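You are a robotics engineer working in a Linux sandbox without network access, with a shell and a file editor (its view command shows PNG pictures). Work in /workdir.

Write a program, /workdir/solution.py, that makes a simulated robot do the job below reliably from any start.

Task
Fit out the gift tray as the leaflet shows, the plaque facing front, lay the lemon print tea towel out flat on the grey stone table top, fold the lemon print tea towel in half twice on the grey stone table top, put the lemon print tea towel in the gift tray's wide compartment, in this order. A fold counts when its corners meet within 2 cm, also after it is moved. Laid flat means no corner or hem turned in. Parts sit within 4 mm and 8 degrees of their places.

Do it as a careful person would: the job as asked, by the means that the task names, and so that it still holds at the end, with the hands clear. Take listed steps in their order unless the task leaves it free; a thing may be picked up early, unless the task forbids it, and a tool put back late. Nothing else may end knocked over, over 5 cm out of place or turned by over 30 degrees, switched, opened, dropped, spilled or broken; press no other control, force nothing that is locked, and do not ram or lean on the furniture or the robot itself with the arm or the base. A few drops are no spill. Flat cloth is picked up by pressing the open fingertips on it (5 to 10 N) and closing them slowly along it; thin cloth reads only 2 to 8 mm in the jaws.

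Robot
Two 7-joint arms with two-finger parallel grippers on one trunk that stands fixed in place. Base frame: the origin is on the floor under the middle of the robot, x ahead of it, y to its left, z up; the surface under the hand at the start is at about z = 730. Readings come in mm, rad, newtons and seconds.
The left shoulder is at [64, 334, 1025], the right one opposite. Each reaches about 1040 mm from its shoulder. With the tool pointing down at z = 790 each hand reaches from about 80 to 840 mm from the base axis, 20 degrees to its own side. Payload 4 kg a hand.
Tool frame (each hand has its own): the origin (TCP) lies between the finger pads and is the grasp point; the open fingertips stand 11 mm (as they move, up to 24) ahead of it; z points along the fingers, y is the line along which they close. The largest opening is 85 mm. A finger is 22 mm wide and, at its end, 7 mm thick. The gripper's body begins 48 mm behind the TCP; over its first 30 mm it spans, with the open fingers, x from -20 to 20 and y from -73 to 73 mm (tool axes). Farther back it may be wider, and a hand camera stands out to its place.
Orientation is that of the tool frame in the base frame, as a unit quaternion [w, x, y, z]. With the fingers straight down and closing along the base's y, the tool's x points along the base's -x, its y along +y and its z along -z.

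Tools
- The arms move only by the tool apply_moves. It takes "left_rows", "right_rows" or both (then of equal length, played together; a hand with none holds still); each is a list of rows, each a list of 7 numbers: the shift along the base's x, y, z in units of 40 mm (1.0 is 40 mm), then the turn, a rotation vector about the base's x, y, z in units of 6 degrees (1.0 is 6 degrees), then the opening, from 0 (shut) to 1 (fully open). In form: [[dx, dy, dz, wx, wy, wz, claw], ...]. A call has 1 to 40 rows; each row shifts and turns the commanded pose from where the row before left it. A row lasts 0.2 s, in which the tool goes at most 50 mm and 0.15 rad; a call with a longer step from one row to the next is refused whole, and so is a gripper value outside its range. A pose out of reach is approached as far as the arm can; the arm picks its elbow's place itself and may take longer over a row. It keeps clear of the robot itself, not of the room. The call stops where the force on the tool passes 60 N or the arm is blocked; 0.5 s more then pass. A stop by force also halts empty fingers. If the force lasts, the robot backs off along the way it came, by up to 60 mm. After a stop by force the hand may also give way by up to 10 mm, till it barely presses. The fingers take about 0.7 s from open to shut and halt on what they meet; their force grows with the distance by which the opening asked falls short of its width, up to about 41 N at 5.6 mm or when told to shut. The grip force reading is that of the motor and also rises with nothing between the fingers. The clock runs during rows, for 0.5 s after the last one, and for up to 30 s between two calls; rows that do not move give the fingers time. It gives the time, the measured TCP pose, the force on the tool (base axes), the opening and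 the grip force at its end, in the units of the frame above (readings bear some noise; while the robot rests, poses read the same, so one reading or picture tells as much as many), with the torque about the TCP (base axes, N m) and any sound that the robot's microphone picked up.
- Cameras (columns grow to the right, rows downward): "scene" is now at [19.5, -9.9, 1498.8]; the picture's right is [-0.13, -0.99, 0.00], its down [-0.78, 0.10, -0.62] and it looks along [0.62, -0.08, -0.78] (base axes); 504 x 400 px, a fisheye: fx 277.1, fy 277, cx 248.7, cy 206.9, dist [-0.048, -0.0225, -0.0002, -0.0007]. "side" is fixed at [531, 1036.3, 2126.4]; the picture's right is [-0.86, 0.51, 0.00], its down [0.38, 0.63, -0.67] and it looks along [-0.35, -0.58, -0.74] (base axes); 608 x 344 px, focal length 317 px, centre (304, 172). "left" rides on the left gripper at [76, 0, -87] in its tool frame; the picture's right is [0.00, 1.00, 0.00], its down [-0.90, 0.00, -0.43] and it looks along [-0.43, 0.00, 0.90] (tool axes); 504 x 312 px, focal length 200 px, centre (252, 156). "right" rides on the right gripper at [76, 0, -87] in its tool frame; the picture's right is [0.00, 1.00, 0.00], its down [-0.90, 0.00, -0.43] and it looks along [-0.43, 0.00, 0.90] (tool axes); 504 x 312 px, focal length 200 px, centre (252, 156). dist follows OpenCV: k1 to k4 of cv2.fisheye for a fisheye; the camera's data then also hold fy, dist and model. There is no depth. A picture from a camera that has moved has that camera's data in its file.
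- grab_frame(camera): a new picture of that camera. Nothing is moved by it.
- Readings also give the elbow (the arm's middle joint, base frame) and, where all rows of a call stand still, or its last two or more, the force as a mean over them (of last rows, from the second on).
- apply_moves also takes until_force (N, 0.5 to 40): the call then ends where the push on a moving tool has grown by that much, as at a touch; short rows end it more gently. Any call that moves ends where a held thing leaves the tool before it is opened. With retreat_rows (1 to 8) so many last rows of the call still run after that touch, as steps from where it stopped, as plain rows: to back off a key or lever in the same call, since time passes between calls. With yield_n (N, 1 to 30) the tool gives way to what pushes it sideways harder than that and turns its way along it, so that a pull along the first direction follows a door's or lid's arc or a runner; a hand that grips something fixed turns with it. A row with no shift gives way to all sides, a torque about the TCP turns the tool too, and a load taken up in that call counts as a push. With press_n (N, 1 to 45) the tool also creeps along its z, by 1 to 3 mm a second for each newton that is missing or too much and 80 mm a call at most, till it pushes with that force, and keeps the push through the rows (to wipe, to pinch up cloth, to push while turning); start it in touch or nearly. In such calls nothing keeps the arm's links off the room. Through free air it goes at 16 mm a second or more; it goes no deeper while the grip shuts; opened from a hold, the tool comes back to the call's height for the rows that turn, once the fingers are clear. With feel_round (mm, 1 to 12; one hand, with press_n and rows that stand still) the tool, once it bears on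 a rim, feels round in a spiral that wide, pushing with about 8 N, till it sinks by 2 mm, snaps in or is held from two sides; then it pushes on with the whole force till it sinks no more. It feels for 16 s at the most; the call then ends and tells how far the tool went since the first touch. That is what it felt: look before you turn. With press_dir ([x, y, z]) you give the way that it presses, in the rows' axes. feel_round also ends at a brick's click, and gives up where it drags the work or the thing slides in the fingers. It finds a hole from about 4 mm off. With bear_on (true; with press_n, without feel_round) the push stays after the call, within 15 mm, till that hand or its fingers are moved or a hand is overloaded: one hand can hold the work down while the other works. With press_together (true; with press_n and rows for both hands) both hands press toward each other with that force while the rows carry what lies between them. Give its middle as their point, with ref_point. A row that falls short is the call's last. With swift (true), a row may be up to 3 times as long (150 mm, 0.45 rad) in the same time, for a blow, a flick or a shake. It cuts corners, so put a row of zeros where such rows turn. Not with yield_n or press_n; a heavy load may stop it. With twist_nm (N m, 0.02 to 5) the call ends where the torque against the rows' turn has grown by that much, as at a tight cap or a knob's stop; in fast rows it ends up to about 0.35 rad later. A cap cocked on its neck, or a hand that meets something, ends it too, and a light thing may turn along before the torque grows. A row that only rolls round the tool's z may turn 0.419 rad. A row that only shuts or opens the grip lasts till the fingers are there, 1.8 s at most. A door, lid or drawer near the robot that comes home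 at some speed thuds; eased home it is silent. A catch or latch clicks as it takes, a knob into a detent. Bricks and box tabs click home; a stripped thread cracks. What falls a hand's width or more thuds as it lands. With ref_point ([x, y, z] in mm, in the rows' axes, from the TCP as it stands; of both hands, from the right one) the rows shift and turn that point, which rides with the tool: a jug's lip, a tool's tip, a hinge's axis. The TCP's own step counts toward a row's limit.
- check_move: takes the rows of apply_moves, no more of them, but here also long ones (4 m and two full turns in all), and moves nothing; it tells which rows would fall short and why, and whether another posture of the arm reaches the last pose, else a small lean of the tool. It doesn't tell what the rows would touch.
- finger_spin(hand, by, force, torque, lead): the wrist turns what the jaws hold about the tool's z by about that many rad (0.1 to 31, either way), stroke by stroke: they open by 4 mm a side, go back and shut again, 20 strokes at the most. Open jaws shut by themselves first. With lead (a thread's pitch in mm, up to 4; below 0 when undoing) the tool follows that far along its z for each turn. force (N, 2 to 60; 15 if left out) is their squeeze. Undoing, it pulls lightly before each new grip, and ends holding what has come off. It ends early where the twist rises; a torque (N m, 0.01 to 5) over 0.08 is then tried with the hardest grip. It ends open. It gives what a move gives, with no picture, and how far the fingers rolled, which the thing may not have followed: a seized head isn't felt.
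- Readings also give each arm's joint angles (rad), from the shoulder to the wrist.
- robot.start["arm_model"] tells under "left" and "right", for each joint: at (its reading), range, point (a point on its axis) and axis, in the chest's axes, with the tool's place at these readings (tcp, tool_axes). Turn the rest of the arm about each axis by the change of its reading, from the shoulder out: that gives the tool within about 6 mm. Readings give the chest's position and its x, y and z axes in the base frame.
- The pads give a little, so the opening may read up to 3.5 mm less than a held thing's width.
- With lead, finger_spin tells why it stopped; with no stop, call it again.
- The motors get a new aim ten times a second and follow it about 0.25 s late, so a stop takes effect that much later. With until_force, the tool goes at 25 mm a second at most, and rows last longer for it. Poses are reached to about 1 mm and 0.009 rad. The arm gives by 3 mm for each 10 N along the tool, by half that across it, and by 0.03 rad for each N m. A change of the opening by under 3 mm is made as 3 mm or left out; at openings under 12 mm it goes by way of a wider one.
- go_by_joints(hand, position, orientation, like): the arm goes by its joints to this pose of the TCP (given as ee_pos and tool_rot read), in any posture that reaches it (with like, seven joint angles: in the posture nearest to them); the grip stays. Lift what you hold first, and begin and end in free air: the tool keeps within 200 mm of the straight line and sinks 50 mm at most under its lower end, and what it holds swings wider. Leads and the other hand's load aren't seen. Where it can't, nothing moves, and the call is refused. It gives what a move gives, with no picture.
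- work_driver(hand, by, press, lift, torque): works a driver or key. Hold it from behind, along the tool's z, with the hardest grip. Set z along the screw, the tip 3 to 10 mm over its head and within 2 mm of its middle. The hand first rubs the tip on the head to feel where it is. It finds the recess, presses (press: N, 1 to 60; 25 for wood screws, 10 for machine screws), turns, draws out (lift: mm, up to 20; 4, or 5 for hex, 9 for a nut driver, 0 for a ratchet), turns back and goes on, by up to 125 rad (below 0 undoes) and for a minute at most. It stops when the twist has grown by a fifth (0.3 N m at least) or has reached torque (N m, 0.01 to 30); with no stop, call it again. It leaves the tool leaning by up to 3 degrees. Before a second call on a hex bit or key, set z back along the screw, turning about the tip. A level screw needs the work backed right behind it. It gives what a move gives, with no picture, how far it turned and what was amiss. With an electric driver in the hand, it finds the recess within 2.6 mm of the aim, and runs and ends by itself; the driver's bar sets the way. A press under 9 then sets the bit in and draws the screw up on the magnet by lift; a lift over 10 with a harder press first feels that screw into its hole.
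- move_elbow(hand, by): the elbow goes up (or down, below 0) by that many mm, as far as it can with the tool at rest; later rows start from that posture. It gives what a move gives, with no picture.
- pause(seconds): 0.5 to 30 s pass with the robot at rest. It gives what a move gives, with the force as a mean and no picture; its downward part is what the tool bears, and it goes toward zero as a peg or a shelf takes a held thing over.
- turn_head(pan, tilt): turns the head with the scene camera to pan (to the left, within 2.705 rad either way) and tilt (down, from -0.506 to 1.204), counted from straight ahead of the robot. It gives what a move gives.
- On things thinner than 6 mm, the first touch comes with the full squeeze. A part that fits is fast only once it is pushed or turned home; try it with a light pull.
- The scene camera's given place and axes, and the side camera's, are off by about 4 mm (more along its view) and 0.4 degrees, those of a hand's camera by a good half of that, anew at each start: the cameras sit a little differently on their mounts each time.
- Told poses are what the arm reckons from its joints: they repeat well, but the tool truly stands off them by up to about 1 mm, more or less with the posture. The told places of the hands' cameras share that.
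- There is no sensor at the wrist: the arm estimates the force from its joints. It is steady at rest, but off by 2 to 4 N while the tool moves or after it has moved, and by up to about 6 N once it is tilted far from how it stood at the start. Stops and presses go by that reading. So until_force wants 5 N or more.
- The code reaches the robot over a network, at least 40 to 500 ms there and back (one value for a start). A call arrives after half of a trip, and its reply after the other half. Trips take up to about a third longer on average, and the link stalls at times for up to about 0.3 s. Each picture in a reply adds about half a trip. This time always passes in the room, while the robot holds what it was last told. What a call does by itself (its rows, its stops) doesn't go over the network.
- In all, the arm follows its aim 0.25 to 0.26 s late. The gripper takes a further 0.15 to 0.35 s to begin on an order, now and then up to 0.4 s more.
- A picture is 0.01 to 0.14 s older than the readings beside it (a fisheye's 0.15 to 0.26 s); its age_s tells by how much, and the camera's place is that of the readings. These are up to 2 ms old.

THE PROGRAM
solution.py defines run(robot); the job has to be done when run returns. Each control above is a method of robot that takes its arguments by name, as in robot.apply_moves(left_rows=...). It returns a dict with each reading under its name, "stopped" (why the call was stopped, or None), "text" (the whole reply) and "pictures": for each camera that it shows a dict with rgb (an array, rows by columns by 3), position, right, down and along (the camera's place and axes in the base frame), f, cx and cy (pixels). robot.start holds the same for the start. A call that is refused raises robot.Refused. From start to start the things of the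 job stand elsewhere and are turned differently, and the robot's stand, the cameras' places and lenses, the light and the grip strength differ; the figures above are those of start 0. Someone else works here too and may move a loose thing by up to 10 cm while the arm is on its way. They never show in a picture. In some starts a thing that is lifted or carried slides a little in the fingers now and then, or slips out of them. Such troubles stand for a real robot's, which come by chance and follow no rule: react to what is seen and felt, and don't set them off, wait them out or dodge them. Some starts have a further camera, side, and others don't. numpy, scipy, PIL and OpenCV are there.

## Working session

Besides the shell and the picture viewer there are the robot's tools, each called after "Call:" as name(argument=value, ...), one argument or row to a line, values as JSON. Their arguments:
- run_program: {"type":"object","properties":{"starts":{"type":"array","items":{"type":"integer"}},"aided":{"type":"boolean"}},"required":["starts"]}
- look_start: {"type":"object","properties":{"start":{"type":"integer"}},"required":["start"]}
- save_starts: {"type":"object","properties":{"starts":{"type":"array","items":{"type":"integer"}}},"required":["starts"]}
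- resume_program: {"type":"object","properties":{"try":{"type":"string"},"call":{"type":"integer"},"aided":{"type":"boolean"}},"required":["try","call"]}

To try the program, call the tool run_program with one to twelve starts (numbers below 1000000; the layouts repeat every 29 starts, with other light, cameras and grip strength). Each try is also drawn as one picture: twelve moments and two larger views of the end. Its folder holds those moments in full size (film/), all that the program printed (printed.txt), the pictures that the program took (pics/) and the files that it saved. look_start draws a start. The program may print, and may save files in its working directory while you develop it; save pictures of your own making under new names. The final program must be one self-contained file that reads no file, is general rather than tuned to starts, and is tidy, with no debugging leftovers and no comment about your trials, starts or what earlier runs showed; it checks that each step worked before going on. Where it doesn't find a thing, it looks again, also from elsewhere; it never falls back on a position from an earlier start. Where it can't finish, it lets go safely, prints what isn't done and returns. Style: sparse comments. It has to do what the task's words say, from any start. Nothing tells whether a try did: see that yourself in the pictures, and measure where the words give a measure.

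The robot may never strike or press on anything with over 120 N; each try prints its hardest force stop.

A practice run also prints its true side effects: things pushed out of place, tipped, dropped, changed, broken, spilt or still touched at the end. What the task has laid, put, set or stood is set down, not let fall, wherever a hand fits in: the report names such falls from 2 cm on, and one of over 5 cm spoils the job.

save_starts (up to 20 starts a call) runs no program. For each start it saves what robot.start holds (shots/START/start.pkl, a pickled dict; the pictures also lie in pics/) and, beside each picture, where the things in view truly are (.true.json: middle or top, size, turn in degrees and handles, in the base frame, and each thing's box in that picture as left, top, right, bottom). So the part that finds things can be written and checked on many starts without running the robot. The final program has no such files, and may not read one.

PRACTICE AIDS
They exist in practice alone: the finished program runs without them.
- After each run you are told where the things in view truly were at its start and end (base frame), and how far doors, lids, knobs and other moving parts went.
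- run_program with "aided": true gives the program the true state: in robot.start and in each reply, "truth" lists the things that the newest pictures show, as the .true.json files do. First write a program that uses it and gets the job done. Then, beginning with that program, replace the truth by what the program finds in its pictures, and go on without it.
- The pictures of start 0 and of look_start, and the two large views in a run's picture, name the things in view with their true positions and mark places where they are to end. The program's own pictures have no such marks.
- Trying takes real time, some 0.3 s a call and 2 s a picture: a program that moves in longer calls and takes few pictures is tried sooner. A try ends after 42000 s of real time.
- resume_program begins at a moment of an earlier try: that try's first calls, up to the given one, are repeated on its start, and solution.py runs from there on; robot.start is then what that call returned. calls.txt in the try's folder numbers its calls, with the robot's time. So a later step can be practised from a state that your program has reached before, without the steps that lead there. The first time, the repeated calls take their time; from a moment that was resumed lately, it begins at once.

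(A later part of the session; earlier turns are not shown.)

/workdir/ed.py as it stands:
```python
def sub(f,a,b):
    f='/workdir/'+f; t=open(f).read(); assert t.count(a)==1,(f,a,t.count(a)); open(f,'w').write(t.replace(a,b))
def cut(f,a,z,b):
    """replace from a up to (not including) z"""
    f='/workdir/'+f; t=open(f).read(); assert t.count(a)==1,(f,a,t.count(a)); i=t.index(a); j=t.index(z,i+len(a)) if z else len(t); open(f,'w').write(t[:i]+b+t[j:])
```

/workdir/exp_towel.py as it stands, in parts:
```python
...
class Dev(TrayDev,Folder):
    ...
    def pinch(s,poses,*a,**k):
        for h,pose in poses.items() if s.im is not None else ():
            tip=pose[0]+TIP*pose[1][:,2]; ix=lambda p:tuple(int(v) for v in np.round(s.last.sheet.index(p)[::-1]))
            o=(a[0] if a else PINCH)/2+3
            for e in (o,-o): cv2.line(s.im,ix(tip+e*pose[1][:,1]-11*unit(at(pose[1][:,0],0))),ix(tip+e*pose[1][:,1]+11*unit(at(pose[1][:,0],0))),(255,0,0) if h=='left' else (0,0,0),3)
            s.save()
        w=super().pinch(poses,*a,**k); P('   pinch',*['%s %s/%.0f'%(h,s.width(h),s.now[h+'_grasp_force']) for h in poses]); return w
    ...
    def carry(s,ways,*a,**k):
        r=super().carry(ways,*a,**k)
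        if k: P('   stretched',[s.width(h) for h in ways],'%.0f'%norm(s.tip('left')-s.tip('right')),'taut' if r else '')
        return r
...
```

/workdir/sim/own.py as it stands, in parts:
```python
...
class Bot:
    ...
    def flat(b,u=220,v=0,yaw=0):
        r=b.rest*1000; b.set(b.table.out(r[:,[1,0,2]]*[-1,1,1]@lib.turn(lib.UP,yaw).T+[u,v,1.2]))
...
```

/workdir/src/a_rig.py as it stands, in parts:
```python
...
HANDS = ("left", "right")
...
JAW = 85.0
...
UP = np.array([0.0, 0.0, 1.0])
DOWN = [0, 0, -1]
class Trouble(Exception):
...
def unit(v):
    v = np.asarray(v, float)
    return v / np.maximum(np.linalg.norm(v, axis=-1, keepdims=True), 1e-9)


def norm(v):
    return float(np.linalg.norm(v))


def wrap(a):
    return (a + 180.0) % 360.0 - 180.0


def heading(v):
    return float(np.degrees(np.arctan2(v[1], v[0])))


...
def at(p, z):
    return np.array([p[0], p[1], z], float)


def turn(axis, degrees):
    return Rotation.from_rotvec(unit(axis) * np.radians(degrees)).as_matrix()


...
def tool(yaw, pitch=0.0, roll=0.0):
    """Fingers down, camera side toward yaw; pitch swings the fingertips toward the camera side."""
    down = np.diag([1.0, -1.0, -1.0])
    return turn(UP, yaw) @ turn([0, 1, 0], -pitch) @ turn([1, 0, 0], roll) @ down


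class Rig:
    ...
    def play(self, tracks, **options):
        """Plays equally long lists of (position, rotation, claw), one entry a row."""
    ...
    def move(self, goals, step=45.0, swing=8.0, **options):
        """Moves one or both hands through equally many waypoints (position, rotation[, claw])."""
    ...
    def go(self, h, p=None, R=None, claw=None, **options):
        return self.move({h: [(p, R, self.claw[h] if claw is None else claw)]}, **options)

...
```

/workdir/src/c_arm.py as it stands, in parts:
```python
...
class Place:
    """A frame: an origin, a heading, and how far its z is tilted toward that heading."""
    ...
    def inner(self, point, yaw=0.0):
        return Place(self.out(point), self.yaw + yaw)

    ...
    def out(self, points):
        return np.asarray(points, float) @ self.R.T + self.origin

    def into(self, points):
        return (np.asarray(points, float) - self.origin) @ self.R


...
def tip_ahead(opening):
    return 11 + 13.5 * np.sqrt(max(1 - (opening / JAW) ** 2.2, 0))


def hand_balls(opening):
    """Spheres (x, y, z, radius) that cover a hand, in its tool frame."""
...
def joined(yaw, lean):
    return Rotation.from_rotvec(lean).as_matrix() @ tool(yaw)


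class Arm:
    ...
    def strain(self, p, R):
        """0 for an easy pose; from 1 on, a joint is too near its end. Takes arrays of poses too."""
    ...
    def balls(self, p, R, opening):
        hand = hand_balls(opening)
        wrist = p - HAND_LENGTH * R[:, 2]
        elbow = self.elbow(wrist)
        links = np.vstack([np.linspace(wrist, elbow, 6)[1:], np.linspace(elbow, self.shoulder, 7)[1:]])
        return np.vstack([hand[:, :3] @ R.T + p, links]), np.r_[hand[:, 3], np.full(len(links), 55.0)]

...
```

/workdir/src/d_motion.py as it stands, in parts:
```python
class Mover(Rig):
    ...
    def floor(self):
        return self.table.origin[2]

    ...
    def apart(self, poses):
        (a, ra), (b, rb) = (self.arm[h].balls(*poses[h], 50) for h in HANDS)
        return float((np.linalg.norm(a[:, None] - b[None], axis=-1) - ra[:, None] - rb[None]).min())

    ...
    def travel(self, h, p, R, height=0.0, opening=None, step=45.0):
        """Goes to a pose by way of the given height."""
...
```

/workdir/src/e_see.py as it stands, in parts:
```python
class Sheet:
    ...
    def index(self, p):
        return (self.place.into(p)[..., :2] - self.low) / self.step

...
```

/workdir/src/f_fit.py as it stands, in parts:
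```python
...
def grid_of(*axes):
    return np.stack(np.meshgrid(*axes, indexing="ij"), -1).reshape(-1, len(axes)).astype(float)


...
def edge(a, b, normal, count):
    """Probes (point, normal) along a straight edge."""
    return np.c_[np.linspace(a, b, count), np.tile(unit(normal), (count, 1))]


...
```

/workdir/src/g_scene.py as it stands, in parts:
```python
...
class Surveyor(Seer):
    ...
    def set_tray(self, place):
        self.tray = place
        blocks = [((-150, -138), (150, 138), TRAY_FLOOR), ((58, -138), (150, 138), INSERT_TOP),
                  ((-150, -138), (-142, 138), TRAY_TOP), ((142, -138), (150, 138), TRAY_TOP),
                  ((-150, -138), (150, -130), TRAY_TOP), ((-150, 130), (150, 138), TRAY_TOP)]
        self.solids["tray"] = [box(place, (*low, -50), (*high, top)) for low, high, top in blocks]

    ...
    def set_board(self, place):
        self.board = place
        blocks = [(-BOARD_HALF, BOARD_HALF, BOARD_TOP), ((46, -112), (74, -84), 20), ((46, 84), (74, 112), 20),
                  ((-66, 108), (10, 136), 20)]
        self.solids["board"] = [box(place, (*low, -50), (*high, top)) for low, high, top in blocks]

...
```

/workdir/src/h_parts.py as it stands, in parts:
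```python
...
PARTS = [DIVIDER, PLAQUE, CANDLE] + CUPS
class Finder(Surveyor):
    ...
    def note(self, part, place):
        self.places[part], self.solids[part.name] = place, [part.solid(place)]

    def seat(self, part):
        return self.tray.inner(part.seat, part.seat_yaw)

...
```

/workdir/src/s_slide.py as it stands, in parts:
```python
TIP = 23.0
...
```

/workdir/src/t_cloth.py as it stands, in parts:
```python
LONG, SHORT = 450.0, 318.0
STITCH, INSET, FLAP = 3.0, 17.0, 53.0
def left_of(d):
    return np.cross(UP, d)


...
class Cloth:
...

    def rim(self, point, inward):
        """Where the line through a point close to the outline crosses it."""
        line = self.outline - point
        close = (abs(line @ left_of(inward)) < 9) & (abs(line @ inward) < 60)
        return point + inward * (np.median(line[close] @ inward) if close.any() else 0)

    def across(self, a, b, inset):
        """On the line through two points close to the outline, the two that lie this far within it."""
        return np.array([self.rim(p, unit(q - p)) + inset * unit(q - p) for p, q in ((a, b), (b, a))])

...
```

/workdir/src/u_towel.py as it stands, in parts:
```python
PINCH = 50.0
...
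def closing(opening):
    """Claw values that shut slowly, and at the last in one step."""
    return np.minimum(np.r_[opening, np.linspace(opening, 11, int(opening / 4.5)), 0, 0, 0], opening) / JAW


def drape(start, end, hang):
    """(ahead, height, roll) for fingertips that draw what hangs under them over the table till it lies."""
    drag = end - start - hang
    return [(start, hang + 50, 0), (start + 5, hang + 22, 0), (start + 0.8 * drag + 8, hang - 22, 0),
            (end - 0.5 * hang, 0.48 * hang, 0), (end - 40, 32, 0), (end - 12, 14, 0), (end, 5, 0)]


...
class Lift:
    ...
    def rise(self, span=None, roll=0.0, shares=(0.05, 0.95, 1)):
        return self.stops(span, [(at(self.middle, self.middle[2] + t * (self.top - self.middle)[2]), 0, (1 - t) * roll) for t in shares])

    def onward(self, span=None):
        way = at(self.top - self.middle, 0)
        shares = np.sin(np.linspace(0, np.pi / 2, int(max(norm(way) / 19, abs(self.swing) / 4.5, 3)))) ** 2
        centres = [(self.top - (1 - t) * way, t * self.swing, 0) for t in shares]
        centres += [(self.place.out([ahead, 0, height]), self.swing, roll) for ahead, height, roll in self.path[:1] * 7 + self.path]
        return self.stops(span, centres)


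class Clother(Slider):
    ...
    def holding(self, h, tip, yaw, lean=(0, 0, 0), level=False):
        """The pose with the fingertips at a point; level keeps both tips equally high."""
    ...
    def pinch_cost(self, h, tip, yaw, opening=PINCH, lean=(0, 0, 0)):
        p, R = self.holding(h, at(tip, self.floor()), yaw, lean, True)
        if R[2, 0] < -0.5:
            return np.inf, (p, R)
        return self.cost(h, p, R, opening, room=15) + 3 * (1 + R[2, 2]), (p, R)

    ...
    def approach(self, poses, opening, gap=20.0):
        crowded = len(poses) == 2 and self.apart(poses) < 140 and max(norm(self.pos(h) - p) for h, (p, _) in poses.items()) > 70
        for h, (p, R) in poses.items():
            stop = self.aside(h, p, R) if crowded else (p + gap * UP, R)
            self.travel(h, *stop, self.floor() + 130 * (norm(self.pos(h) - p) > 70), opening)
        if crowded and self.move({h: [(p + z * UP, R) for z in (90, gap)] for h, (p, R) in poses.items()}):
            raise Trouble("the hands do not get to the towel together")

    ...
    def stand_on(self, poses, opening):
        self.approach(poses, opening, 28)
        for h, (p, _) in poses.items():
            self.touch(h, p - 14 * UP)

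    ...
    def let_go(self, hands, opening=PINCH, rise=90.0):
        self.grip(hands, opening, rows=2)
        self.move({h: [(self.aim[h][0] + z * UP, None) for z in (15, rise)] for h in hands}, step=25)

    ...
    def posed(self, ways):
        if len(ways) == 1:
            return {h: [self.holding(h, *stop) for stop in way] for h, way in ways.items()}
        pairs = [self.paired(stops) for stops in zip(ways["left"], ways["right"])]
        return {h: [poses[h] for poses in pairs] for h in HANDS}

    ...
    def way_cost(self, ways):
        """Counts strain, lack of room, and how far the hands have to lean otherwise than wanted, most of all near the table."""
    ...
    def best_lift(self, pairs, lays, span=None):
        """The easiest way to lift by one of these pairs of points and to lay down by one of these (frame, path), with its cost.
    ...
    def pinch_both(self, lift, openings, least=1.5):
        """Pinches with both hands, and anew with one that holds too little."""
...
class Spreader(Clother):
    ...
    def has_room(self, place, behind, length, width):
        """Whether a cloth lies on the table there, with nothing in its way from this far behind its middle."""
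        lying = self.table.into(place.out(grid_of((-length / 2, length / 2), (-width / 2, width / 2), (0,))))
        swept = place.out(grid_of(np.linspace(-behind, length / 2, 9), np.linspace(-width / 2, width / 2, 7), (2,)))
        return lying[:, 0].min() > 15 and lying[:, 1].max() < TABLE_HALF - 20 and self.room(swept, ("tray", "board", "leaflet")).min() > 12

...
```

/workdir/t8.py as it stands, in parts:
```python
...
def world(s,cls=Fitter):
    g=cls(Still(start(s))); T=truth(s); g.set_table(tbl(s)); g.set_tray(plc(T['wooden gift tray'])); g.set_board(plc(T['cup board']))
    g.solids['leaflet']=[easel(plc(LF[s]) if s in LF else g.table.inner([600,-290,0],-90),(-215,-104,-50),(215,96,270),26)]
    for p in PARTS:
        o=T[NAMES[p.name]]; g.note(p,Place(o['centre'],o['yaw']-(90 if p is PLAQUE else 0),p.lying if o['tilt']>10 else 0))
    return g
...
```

View /workdir/v/b.png

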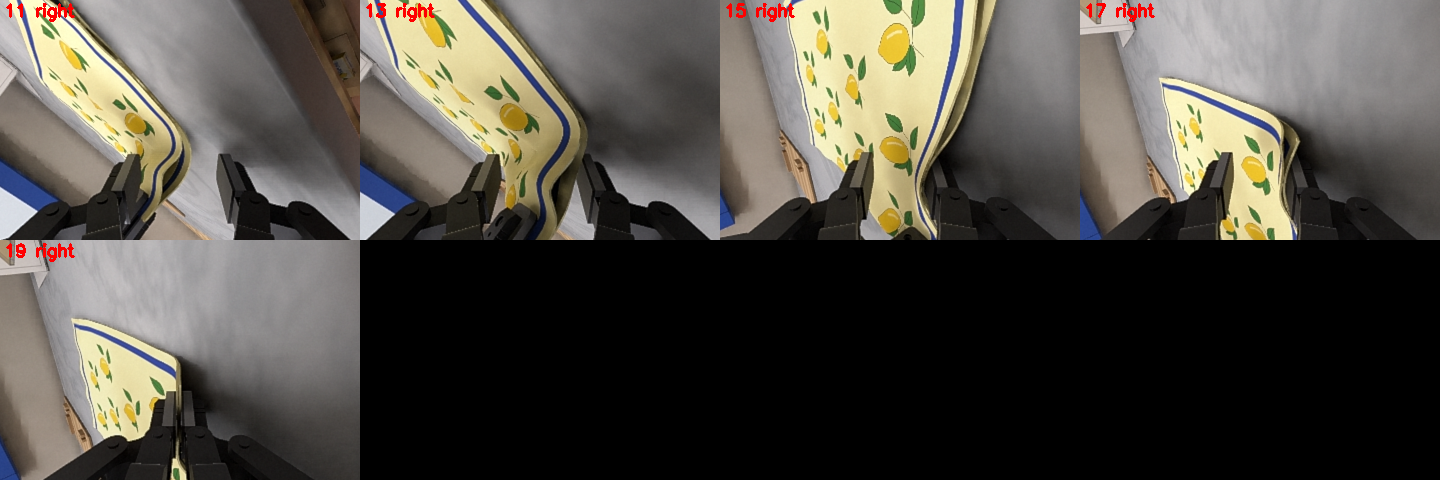

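```bash
cd /workdir && cat t8.py | head -30; cat src/s_slide.py; cat > t32.py <<'E'
from t8 import *
T=[]
for s in range(29):
    g=world(s); T.append([g.table.yaw,*g.table.into([0,0,0])[:2],g.table.into([460,0,0])[1],*g.table.into(g.tray.origin)[:2],g.table.into(g.tray.out(grid_of((-150,150),(-138,138),(0,))))[:,1].max()])
T=np.array(T); print(np.percentile(T,[0,10,50,90,100],axis=0).round())
E
python3 t32.py
```

```text
from lib import *
import time
LF=pickle.load(open('leaflets.pkl','rb'))
def world(s,cls=Fitter):
    g=cls(Still(start(s))); T=truth(s); g.set_table(tbl(s)); g.set_tray(plc(T['wooden gift tray'])); g.set_board(plc(T['cup board']))
    g.solids['leaflet']=[easel(plc(LF[s]) if s in LF else g.table.inner([600,-290,0],-90),(-215,-104,-50),(215,96,270),26)]
    for p in PARTS:
        o=T[NAMES[p.name]]; g.note(p,Place(o['centre'],o['yaw']-(90 if p is PLAQUE else 0),p.lying if o['tilt']>10 else 0))
    return g
if __name__=='__main__':
  for s in range(29):
    g=world(s); txt=[]; t0=time.time()
    for p in PARTS:
        t=''
        for k in range(4):
            try: c,f=g.plan(p)
            except Trouble: t+='NONE'; break
            t+='%s%.1f@%d%s%s>'%('L' if c.hand=='left' else '',c.cost,PITCHES[c.pitch],'W' if c.across==60 else '','ly' if c.target.place.tilt>1 else ''); g.note(p,c.target.place)
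            if f: break
        g.note(p,g.seat(p)); txt.append(t[:-1] if t.count('>')>1 or c.cost>1 or 'NONE' in t else '.')
    print(s,' '.join(txt))


TIP = 23.0
BOARD_HANDLES = [((60, -98, BOARD_TOP + 2), 90)]
TRAY_HANDLES = [((-146, 0, 16), 90), ((0, 134, 16), 0), ((0, -134, 16), 0)]


def straight(start, goal, point):
    yield [Place(start.origin + t * (goal.origin - start.origin), start.yaw + t * wrap(goal.yaw - start.yaw))
           for t in np.linspace(0, 1, 5)]


def trailing(start, goal, point):
    """Courses on which a thing held at a point follows like a trailer, so that it hardly twists the jaws."""
    axle = -at(point, 0) * (115 / norm(point[:2])) ** 2
    need = goal.out(axle) - start.out(axle)
    for delay in (0, 0.5, 1):
        yaws = start.yaw + wrap(goal.yaw - start.yaw) * np.clip(np.linspace(0, 2, 13) - delay, 0, 1)
        ways = np.array([direction(yaw + heading(point)) for yaw in (yaws[1:] + yaws[:-1]) / 2])
        lengths = ways @ np.linalg.solve(ways.T @ ways + 0.5 * np.eye(3), need)
        rest = need - lengths @ ways
        steps = lengths[:, None] * ways + unit(rest) * min(norm(rest), 15 + abs(lengths).sum() / 5) / len(ways)
        yield [Place(p, yaw).inner(-axle) for p, yaw in zip(np.cumsum([start.out(axle), *steps], 0), yaws)]


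def amiss(a, b):
    """How far two places differ; below 1 they count as the same."""
    return np.hypot(norm(a.origin - b.origin) / 28, wrap(a.yaw - b.yaw) / 13)


class Slider(Fitter):
    """Slides the empty board out of the way and the tray within reach of both hands, and both back again."""

    def course_cost(self, name, stops, goal):
        """Small for a short course to the goal that keeps the tray off the leaflet, the wall and what lies to its left."""
        cost = 6 * amiss(stops[-1], goal) / amiss(stops[0], goal) + sum(norm(a.origin - b.origin) for a, b in zip(stops, stops[1:])) / 200
        if name == "tray":
            corners = np.array([stop.out(grid_of((-150, 0, 150), (-138, 0, 138), (3,))) for stop in stops + [goal]])
            gaps, reach = self.room(corners, ("room", "leaflet")).min(1), self.table.into(corners)[..., 1].max(1)
            cost += max(min(gaps[0], gaps[-1], 15) - gaps.min(), reach.max() - max(reach[0], reach[-1]) - 25, 0) / 2
        return cost

    def slide(self, name, start, goal, handles, courses):
        """Slides a thing by a handle to the goal, or half of the way where that is easier; gives its new place."""
        options, others = [], set(self.solids) - {"room", "leaflet"}
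        for (point, yaw), share in product(handles, (1, 2)):
            for stops in (course[:len(course) // share + 1] for course in courses(start, goal, point)):
                base = self.course_cost(name, stops, goal)
                for side, pitch, h in product((0, 180), range(-40, 41, 10), HANDS):
                    R = tool(yaw + side, pitch)
                    way = [(stop.out(point + 11 * abs(R[2, 0]) * UP - TIP * R[:, 2]), stop.R @ R) for stop in stops]
                    cost = base + (pitch / 30) ** 2
                    if all(cost < option[0] for option in options):
                        cost += self.cost(h, *way[0], 50, (name,), (0, 80)) + self.cost(h, *way[-1], 50, others, (0, 80))
                        options.append((cost + max(self.cost(h, *pose, 10, others) for pose in way), h, way, stops[-1]))
        cost, h, way, end = min(options, key=lambda option: option[0])
        if cost == np.inf:
            raise Trouble(f"the {name} cannot be reached")
        self.park(other(h), 30)
        self.travel(h, way[0][0] + 32 * UP, way[0][1], self.floor() + 130, 56)
        if not self.touch(h, way[0][0], 10):
            self.grip(h, 0)
        held = 3 < self.width(h) < 40
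        if held:
            self.move({h: way[1:]}, step=18, swing=3)
        self.release(h)
        self.park(h, 30)
        return end if held else start

    def shift_board(self, goal):
        for attempt in range(6):
            self.set_board(self.board_in(self.gaze(self.board.origin)) or self.board)
            if amiss(self.board, goal) < 1:
                return
            self.set_board(self.slide("board", self.board, goal, BOARD_HANDLES, straight))
        raise Trouble("the board does not slide to its place")

    def shift_tray(self, goal):
        for attempt in range(6):
            self.find_tray()
            for part in PARTS:
                self.note(part, self.seat(part))
            if amiss(self.tray, goal) < 1 + attempt / 8:
                return
            self.set_tray(self.slide("tray", self.tray, goal, TRAY_HANDLES, trailing))
        raise Trouble("the tray does not slide to its place")
[[  -5. -260.   27.   37.  167. -434. -291.]
 [  -5. -233.   65.   54.  188. -424. -266.]
 [   1. -210.  258.  276.  233. -407. -244.]
 [   5. -194.  421.  406.  265. -391. -215.]
 [   7. -191.  445.  485.  306. -383. -191.]]
```

```bash
cd /workdir && cp -r src src_bak042 && cat > src/v_fold.py <<'E'


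SLANT, BITE, CUFF = 50.0, 24.0, 41.0
TWO_LAYERS = 2.2


def leaning(toward, degrees):
    """The lean of a hand whose body tips this way."""
    return np.radians(degrees) * left_of(toward)


class Flap:
    """The half of the once folded towel that is turned over: its hem runs from the folded edge to the open corner."""

    def __init__(self, hem, goal):
        self.hem, self.goal, self.length = hem, goal, norm(hem[1] - hem[0])
        self.along = unit(hem[1] - hem[0])
        self.out = left_of(self.along) * np.sign(left_of(self.along) @ (hem[0] - goal[0]))
        self.yaw = heading(self.out) + 90

    def lifted(self, s, height, lean):
        """A stop for the hand that holds the folded edge."""
        return self.hem[0] - BITE * self.out + s * self.along + height * UP, self.yaw + 90, leaning(-self.out, lean)

    def astride(self, s, opening, spin=0.0, depth=BITE, height=1.5):
        """A slanted pose with one fingertip on the table under the hem."""
        R = joined(self.yaw, leaning(self.out, SLANT))
        R = turn(R[:, 2], spin * np.sign(R[:, 0] @ self.along)) @ R
        up = R[:, 1] * np.sign(R[2, 1])
        nose = self.hem[0] + s * self.along - depth * self.out + (7 * up[2] + 11 * abs(R[2, 0]) + height) * UP
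        return nose + opening / 2 * up - tip_ahead(opening) * R[:, 2], R, opening / JAW

    def over(self, s, held, slants, angles):
        """Stops on the arc about the fold, for a hand that holds so much of the hem in its jaws."""
        a, b = (ends[0] + s / self.length * (ends[1] - ends[0]) for ends in (self.hem, self.goal))
        radius = norm(a - b) / 2 - held
        return [((a + b) / 2 + radius * np.cos(t) * unit(a - b) + ((radius - 22) * np.sin(t) + 12) * UP, self.yaw,
                 leaning(self.out, np.interp(np.degrees(t), (10, 80, 160), (slants[0], 0, -slants[1])))) for t in np.radians(angles)]


class Folder(Spreader):
    pack = None
E
cat > t32.py <<'E'
from t8 import *
g=world(8,Folder); g.solids={}
def ev(x,y,yaw,opennear,endB=30,endA=30):
    P=Place([x,y,730],yaw); s=1 if opennear else -1
    F=Flap(P.out([[113*s,-156,0],[-113*s,-156,0]]),P.out([[113*s,156,0],[-113*s,156,0]]))
    st=lambda h,p:float(g.arm[h].strain(*p[:2]))
    b=[F.astride(40,50,-40,-28),F.astride(40,50,-40),F.astride(95,34),F.astride(200,34)]
    up=b[1][1][:,1]*np.sign(b[1][1][2,1]); assert up@F.along>0
    raw=lambda tip,yaw,lean:(tip-TIP*joined(yaw,lean)[:,2],joined(yaw,lean))
    a=[raw(*F.lifted(14,0,0)),raw(*F.lifted(45,55,15))]
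    T=[0,45,90,135,180]; wa=[raw(*s) for s in F.over(22,44,(0,endA),T)]; wb=[raw(*s) for s in F.over(200,29,(50,endB),T)]
    ap=g.apart({'left':a[1],'right':b[1][:2]}); ap2=min(g.apart({'left':p,'right':q}) for p,q in zip(wa,wb))
    return '%.1f %.1f %.1f %.1f/%d,%d'%(max(st('right',p) for p in b),max(st('right',p) for p in wb),max(st('left',p) for p in a),max(st('left',p) for p in wa),ap,ap2)
for on in (1,0):
  for yaw in (-15,0,15):
    for y in (-30,-90):
        print(on,yaw,y,' | '.join(ev(x,y,yaw,on) for x in (380,420,460)))
E
python3 t32.py
```

```text
Traceback (most recent call last):
  File "/workdir/t32.py", line 17, in <module>
    print(on,yaw,y,' | '.join(ev(x,y,yaw,on) for x in (380,420,460)))
                   ~~~~~~~~~~^^^^^^^^^^^^^^^^^^^^^^^^^^^^^^^^^^^^^^^
  File "/workdir/t32.py", line 17, in <genexpr>
    print(on,yaw,y,' | '.join(ev(x,y,yaw,on) for x in (380,420,460)))
                              ~~^^^^^^^^^^^^
  File "/workdir/t32.py", line 8, in ev
    up=b[1][1][:,1]*np.sign(b[1][1][2,1]); assert up@F.along>0
                                                  ^^^^^^^^^^^^
AssertionError
```

```bash
cd /workdir && sed -i 's/50,-40/50,40/g' t32.py && python3 t32.py
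```

```text
1 -15 -30 3.5 3.4 0.0 0.0/-12,6 | 2.7 2.7 0.0 0.0/-12,-3 | 1.9 1.8 0.2 0.0/-12,-13
1 -15 -90 3.0 2.9 0.1 0.0/-12,5 | 2.2 2.2 0.8 0.3/-12,-3 | 1.5 1.4 1.5 1.0/-12,-13
1 0 -30 1.4 1.3 0.2 0.0/-12,28 | 0.6 0.6 0.1 0.0/-12,19 | 0.5 0.5 0.5 0.0/-12,11
1 0 -90 0.9 1.4 0.3 0.0/-12,30 | 0.2 0.6 1.0 0.4/-12,22 | 0.1 0.1 1.7 1.2/-12,14
1 15 -30 0.0 0.4 0.6 0.8/-12,36 | 0.0 0.2 0.5 0.5/-12,39 | 0.0 0.0 0.5 0.2/-12,37
1 15 -90 0.0 0.3 0.7 0.9/-12,39 | 0.0 0.0 0.9 0.5/-12,39 | 0.0 0.0 1.7 1.1/-12,39
0 -15 -30 2.9 1.5 0.3 0.3/-12,40 | 2.1 2.3 0.1 0.1/-12,40 | 1.3 3.1 0.0 0.0/-12,40
0 -15 -90 2.4 0.5 0.4 0.4/-12,40 | 1.7 1.1 0.2 0.2/-12,40 | 0.9 1.9 0.1 0.0/-12,32
0 0 -30 0.8 1.0 0.7 1.6/-12,26 | 0.5 1.7 0.6 0.9/-12,23 | 0.4 2.4 0.5 0.7/-12,18
0 0 -90 0.3 0.0 0.8 1.0/-12,21 | 0.1 0.3 0.7 0.8/-12,23 | 0.1 1.1 0.6 0.8/-12,21
0 15 -30 0.0 0.1 1.2 2.6/-12,-9 | 0.0 0.7 1.1 1.9/-12,-2 | 0.0 1.3 0.9 1.1/-12,4
0 15 -90 0.0 0.0 1.3 1.7/-12,-10 | 0.0 0.0 1.2 1.1/-12,-2 | 0.0 0.0 1.1 0.4/-12,-3
```

```bash
cd /workdir && cat >> t32.py <<'E'
P=Place([420,-35,730],13); F=Flap(P.out([[113,-156,0],[-113,-156,0]]),P.out([[113,156,0],[-113,156,0]]))
for H,sA,lean,sB,op,spin in ((55,45,15,40,50,40),(65,50,15,50,50,40),(65,50,20,52,46,40),(70,55,20,58,46,40),(55,42,20,48,46,35),(60,45,25,50,46,40)):
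    tip,yaw,l=F.lifted(sA,H,lean); R=joined(yaw,l); p,RB,_=F.astride(sB,op,spin)
    (x,rx),(y,ry)=g.arm['left'].balls(tip-TIP*R[:,2],R,3),g.arm['right'].balls(p,RB,op)
    D=np.linalg.norm(x[:,None]-y[None],axis=-1)-rx[:,None]-ry[None]; i,j=np.unravel_index(D.argmin(),D.shape)
    print('>',H,sA,lean,sB,op,spin,round(D.min()),hand_balls(3)[i].round(),hand_balls(op)[j].round())
E
python3 t32.py | grep '>'; grep -n "INSET" src/t_cloth.py | head -3; grep -n "def box" -A9 src/t_cloth.py; grep -n "class Place" -A26 src/e_see.py src/b_cam.py src/f_fit.py src/c_arm.py | cut -d- -f3-
```

```text
> 55 45 15 40 50 40 0 [ -8. -32. -36.  12.] [  8. -46. -38.  12.]
> 65 50 15 50 50 40 7 [ -8. -32. -36.  12.] [  8. -58. -60.  12.]
> 65 50 20 52 46 40 12 [-6. -8. -6.  7.] [  7. -33. -22.  12.]
> 70 55 20 58 46 40 13 [-8. -5. 21.  4.] [  7. -33. -22.  12.]
> 55 42 20 48 46 35 3 [ -8. -32. -36.  12.] [  8. -45. -37.  12.]
> 60 45 25 50 46 40 13 [-6. -8. -6.  7.] [  7. -33. -22.  12.]
4:STITCH, INSET, FLAP = 3.0, 17.0, 53.0
113:            yield Line(*(points[k] + INSET * left_of(ways[k]) for k in (j, i)), flap, flap / 20 - 2 * sharp - 3 * end.mean())
134:    def box(self):
135-        """The least rectangle round the outline: its frame, with y the axis nearer to the base's y, and its size."""
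136-        middle, size, angle = cv2.minAreaRect(self.outline[:, :2].astype(np.float32))
137-        quarters = int(round(angle / 90))
138-        return Place(at(middle, self.middle[2]), angle - 90 * quarters), np.roll(size, quarters)
139-
140-    def quad(self):
141-        """The four outermost points: near right, far right, far left, near left."""
142-        flat = self.box()[0].into(self.outline)
143-        return self.outline[np.argmax(flat[:, :2] @ np.array([[-1, 1, 1, -1], [-1, -1, 1, 1]]), 0)]
src/c_arm.py:6:class Place:
    """A frame: an origin, a heading, and how far its z is tilted toward that heading."""

    def __init__(self, origin, yaw, tilt=0.0, R=None):
        self.origin = np.array(origin, float)
        self.R = Rotation.from_euler("ZY", [yaw, tilt], degrees=True).as_matrix() if R is None else R
        self.yaw = float(wrap(heading(self.R[:, 1]) - 90))
        self.tilt = float(np.degrees(np.arccos(np.clip(self.R[2, 2], -1, 1))))

    def inner(self, point, yaw=0.0):
        return Place(self.out(point), self.yaw + yaw)

    def moved(self, change):
        """Shifted along and turned about the base's axes (mm, degrees)."""
        return Place(self.origin + change[:3], 0, R=cv2.Rodrigues(np.radians(change[3:]))[0] @ self.R)

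    def out(self, points):
        return np.asarray(points, float) @ self.R.T + self.origin

    def into(self, points):
        return (np.asarray(points, float) - self.origin) @ self.R


def box(place, low, high):
    """Signed distance to a box given in a frame."""
    middle, half = (np.add(low, high)) / 2, (np.subtract(high, low)) / 2
```

```bash
cd /workdir && python3 - <<'E'
t=open('src/v_fold.py').read()
t=t[:t.index('class Folder')]+'''class Folder(Spreader):
    """Folds the spread towel twice and draws it into the tray."""

    pack = None

    def folding_places(self, behind):
        """Places for the first fold, those first where the second is easiest."""
        def strain(place):
            flap = Flap(*(place.out([[LONG / 4, y, 0], [-LONG / 4, y, 0]]) for y in (-SHORT / 2, SHORT / 2)))
            return self.way_cost(flap.ways((0, 180))) + self.pinch_cost("left", *flap.lifted(14, 0, 0)[:2])[0]
        places = [Place([x, y, self.floor()], 13) for x in (420, 440, 460) for y in (-35, -10, -60, -80)]
        return sorted((place for place in places if self.has_room(place, behind, LONG / 2 + 60, SHORT - 30)), key=strain)[:4]

    def first_fold(self, cloth):
        """Lifted along its middle line, the halves hang evenly and are laid down together."""
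        a, b, c, d = cloth.quad()
        ends = max(((a + d) / 2, (b + c) / 2), ((a + b) / 2, (c + d) / 2), key=lambda line: -norm(line[0] - line[1]))
        pair, start, hang = cloth.across(*ends, INSET), -LONG / 4 - 80, (LONG - PINCH) / 2
        path = drape(start, hang - LONG / 4, hang)
        lift = self.best_lift([pair, pair[::-1]], [(place, path) for place in self.folding_places(-start)])[1]
        if lift is None:
            raise Trouble("the hands do not reach the towel together")
        self.pinch_both(lift, (PINCH, 58, 66))
        self.carry(lift.rise(), 24)
        self.carry(lift.onward(), 24)
        self.let_go(HANDS, 26)
        self.pack = lift.place

    def trace(self, flap):
        """The left hand lifts the folded edge; the right takes both hems between its fingers there and slides to the open corner."""
        lifted = lambda *stop: self.holding("left", *flap.lifted(*stop))
        self.travel("right", *flap.astride(70, 46, 40, -30, 30)[:2], self.floor() + 130, 46)
        self.pinch({"left": lifted(14, 0, 0)}, 44)
        self.carry({"left": [flap.lifted(20, 25, 5), flap.lifted(47, 62, 22)]}, 15)
        self.move({"right": [flap.astride(50, 46, 40, depth) for depth in (-25, BITE)]}, step=12)
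        self.move({"right": [flap.astride(72, 42, 25), flap.astride(100, 34)], "left": [lifted(32, 42, 15), lifted(22, 12, 0)]}, step=8)
        self.go("right", *flap.astride(flap.length - 26, 34), step=10)
        gaps = [34, 34, 28, 22, 16, 11, 0, 0, 0]
        self.play({"right": [(*flap.astride(flap.length - 26, max(a, 3))[:2], b / JAW) for a, b in zip(gaps, gaps[1:])]})
        self.let_go(["left"], 30, 50)

    def edge_pinch(self, h, edge, out, yaw):
        """One finger holds the cloth down while the other pushes its edge in, so that all layers rise between them."""
        opening = CUFF + 7
        pose = lambda gap: self.holding(h, edge + (gap / 2 - CUFF) * out, yaw, leaning(out, 3.1), True)
        self.stand_on({h: pose(opening)}, opening)
        (p, R), claws = self.aim[h], closing(opening)
        self.play({h: [(at(pose(max(a * JAW, 6))[0], p[2]), R, b) for a, b in zip(np.r_[claws[0], claws], claws)]}, press_n=8, press_dir=DOWN)

    def second_fold(self, cloth):
        a, b, c, d = cloth.squared()
        flap = Flap(np.array([b, a]), np.array([c, d]))
        self.trace(flap)
        self.edge_pinch("left", b + 22 * flap.along, flap.out, flap.yaw)
        self.carry(flap.ways((10, 25, 45, 65, 90, 110, 130, 150, 165, 180)), 20)
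        upper = {h: R[:, 1] * np.sign(R[:, 1] @ flap.out) for h, (_, R) in self.aim.items()}
        self.play({h: [(p + t * 10 * upper[h], R, 26 / JAW) for t in (0, 0.01, 0.6, 1)] for h, (p, R) in self.aim.items()})
        self.move({h: [(p - x * flap.out + z * UP, R) for x, z in ((35, 15), (50, 60))] for h, (p, R) in self.aim.items()}, step=15)
        self.pack = Place((a + b + 3 * (c + d)) / 8, heading(flap.out))

    def serving_place(self):
        """Where the tray stands beside the second fold, its wide compartment toward it."""
        return Place(self.pack.out([SHORT / 4 + 50, 0, 0]), self.pack.yaw - 13).inner([150, 0, 0])

    def take_pack(self, tips, yaws, way, opening=44.0, height=7.5):
        """Closes the fingers on the bulge of the fold, clear of the layers that lie flat."""
        pose = lambda h, gap: (tips[h] + gap / 2 * way + (height + tip_ahead(gap) - 1.5) * UP, tool(yaws[h]))
        self.approach({h: pose(h, opening) for h in HANDS[::-1]}, opening, 35)
        self.move({h: [pose(h, opening)] for h in HANDS}, step=15)
        gaps = list(np.linspace(opening, 0, 10))
        self.play({h: [(*pose(h, max(a, 5)), b / JAW) for a, b in zip(gaps + [0], gaps[1:] + [0, 0])] for h in HANDS})

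    def towing(self, tips, yaws, way):
        """Stops that draw the towel by its fold over the tray's rim; it never hangs, so its layers stay together."""
        middle = (tips["left"] + tips["right"]) / 2
        x, y, _ = self.tray.into(middle)
        swing = wrap(self.tray.yaw - heading(way))
        path = [(x + 8, 22, 0), (-175, 50, 0.7), (-140, 52, 1), (-90, 50, 1), (-30, 34, 1), (9, 16, 1)]
        return {h: [(self.tray.out([ahead, (1 - t) * y, z]) + turn(UP, t * swing) @ (tips[h] - middle), yaws[h] + t * swing, np.zeros(3))
                    for ahead, z, t in path] for h in HANDS}

    def tow_plan(self, pair, way):
        options = []
        for hands in (HANDS, HANDS[::-1]):
            tips, yaws = dict(zip(hands, pair)), dict.fromkeys(HANDS, heading(way) + 90)
            ways = self.towing(tips, yaws, way)
            options.append((self.way_cost(ways) + sum(self.pinch_cost(h, tips[h], yaws[h])[0] for h in HANDS), tips, yaws, ways))
        return min(options, key=lambda option: option[0])

    def put_in_tray(self, cloth):
        a, b, c, d = cloth.squared()
        way, along = left_of(unit(a - b)), unit(b - a)
        cost, tips, yaws, ways = self.tow_plan([cloth.rim(end, -way) - 25 * way for end in (a + 24 * along, b - 24 * along)], way)
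        if cost == np.inf:
            raise Trouble("the hands do not reach the tray together")
        self.take_pack(tips, yaws, way)
        self.carry(ways, 14)
        self.let_go(HANDS, 26)
'''
t=t.replace('''for t in np.radians(angles)]
''','''for t in np.radians(angles)]

    def ways(self, angles):
        return {"left": self.over(22, CUFF + 3, (0, 30), angles), "right": self.over(self.length - 26, BITE + 5, (SLANT, 30), angles)}
''')
open('src/v_fold.py','w').write(t)
from ed import *
sub('src/t_cloth.py','''    def rim(self''','''    def squared(self):
        """The same corners, taken where the sides next to them would meet."""
        quad, corners = self.quad(), []
        for corner, before, after in zip(quad, np.roll(quad, 1, 0), np.roll(quad, -1, 0)):
            ways = unit([before - corner, after - corner])
            normals = np.array([left_of(way) for way in ways])[:, :2]
            points = np.array([self.rim(corner + 32 * way, inward)[:2] for way, inward in zip(ways, ways[::-1])])
            corners.append(at(np.linalg.solve(normals, (normals * points).sum(1)), corner[2]))
        return np.array(corners)

    def rim(self''')
E
cat > t32.py <<'E'
from t8 import *
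for s in range(29):
    g=world(s,Folder); g.set_board(g.table.inner([625,g.table.into(g.board.origin)[1],0],-90))
    for p in PARTS: g.note(p,g.seat(p))
    pl=g.folding_places(192)
    if not pl: print(s,'none'); continue
    P=pl[0]; F=Flap(*(P.out([[113,y,0],[-113,y,0]]) for y in (-156,156)))
    c1=g.way_cost(F.ways((0,45,90,135,180))); c2=max(g.cost('right',*F.astride(*a)[:2],a[1]) for a in ((50,46,40,-25),(200,34))); c3=g.pinch_cost('left',*F.lifted(14,0,0)[:2])[0]
    g.pack=Place(P.out([0,78,0]),heading(F.out)); g.set_tray(g.serving_place())
    for p in PARTS: g.note(p,g.seat(p))
    c4,tips,_,w=g.tow_plan(P.out([[-89,22,0],[89,22,0]]),F.out)
    print(s,P.origin[:2].astype(int),np.round([c1,c2,c3,c4],1),'Lnear'*bool(tips['left'][0]<tips['right'][0]),g.table.into(g.tray.origin)[:2].astype(int),[round(np.degrees(np.arccos(-v[-1][1][2,2]))) for v in g.posed(w).values()],end=' | ' if s%2==0 else '\n')
E
python3 t32.py
```

```text
0 [460 -10] [0.3 0.  0.1 1.9] Lnear [239 154] [3, 3] | 1 [460 -10] [0.3 0.  0.1 1.9] Lnear [ 227 -133] [3, 3]
2 [460 -10] [0.3 0.  0.1 1.9] Lnear [275 167] [3, 3] | 3 [460 -10] [0.3 0.  0.1 1.9] Lnear [233 -21] [3, 3]
4 [460 -10] [0.3 0.  0.1 1.9] Lnear [264 193] [3, 3] | 5 [460 -10] [0.3 0.  0.1 1.9] Lnear [263  90] [3, 3]
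6 [460 -10] [0.3 0.  0.1 1.9] Lnear [ 238 -106] [3, 3] | 7 [460 -10] [0.3 0.  0.1 1.9] Lnear [266  89] [3, 3]
8 [460 -10] [0.3 0.  0.1 1.9] Lnear [ 203 -140] [3, 3] | 9 [460 -10] [0.3 0.  0.1 1.9] Lnear [ 279 -145] [3, 3]
10 [460 -10] [0.3 0.  0.1 1.9] Lnear [ 269 -163] [3, 3] | 11 none
12 [460 -10] [0.3 0.  0.1 1.9] Lnear [246 107] [3, 3] | 13 [420 -35] [inf inf 0.2 1.8] Lnear [ 181 -194] [0, 0]
14 [460 -10] [0.3 0.  0.1 1.9] Lnear [268  16] [3, 3] | 15 [460 -10] [0.3 0.  0.1 1.9] Lnear [254 131] [3, 3]
16 [460 -10] [0.3 0.  0.1 1.9] Lnear [263  26] [3, 3] | 17 [460 -10] [0.3 0.  0.1 1.9] Lnear [281  66] [3, 3]
18 [460 -10] [0.3 0.  0.1 1.9] Lnear [241 -86] [3, 3] | 19 [460 -10] [0.3 0.  0.1 1.9] Lnear [247 166] [3, 3]
20 [460 -10] [0.3 0.  0.1 1.9] Lnear [271  97] [3, 3] | 21 [460 -10] [0.3 0.  0.1 1.9] Lnear [ 266 -153] [3, 3]
22 [460 -35] [0.3 0.  0.1 1.9] Lnear [262 178] [3, 3] | 23 [460 -10] [0.3 0.  0.1 1.9] Lnear [ 217 -149] [3, 3]
24 [460 -10] [0.3 0.  0.1 1.9] Lnear [264 177] [3, 3] | 25 [460 -10] [0.3 0.  0.1 1.9] Lnear [244 144] [3, 3]
26 [460 -60] [0.4 0.  0.1 1.9] Lnear [282 182] [3, 3] | 27 [460 -10] [0.3 0.  0.1 1.9] Lnear [ 237 -110] [3, 3]
28 [420 -35] [inf inf 0.2 1.8] Lnear [ 230 -193] [0, 0] | 
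```

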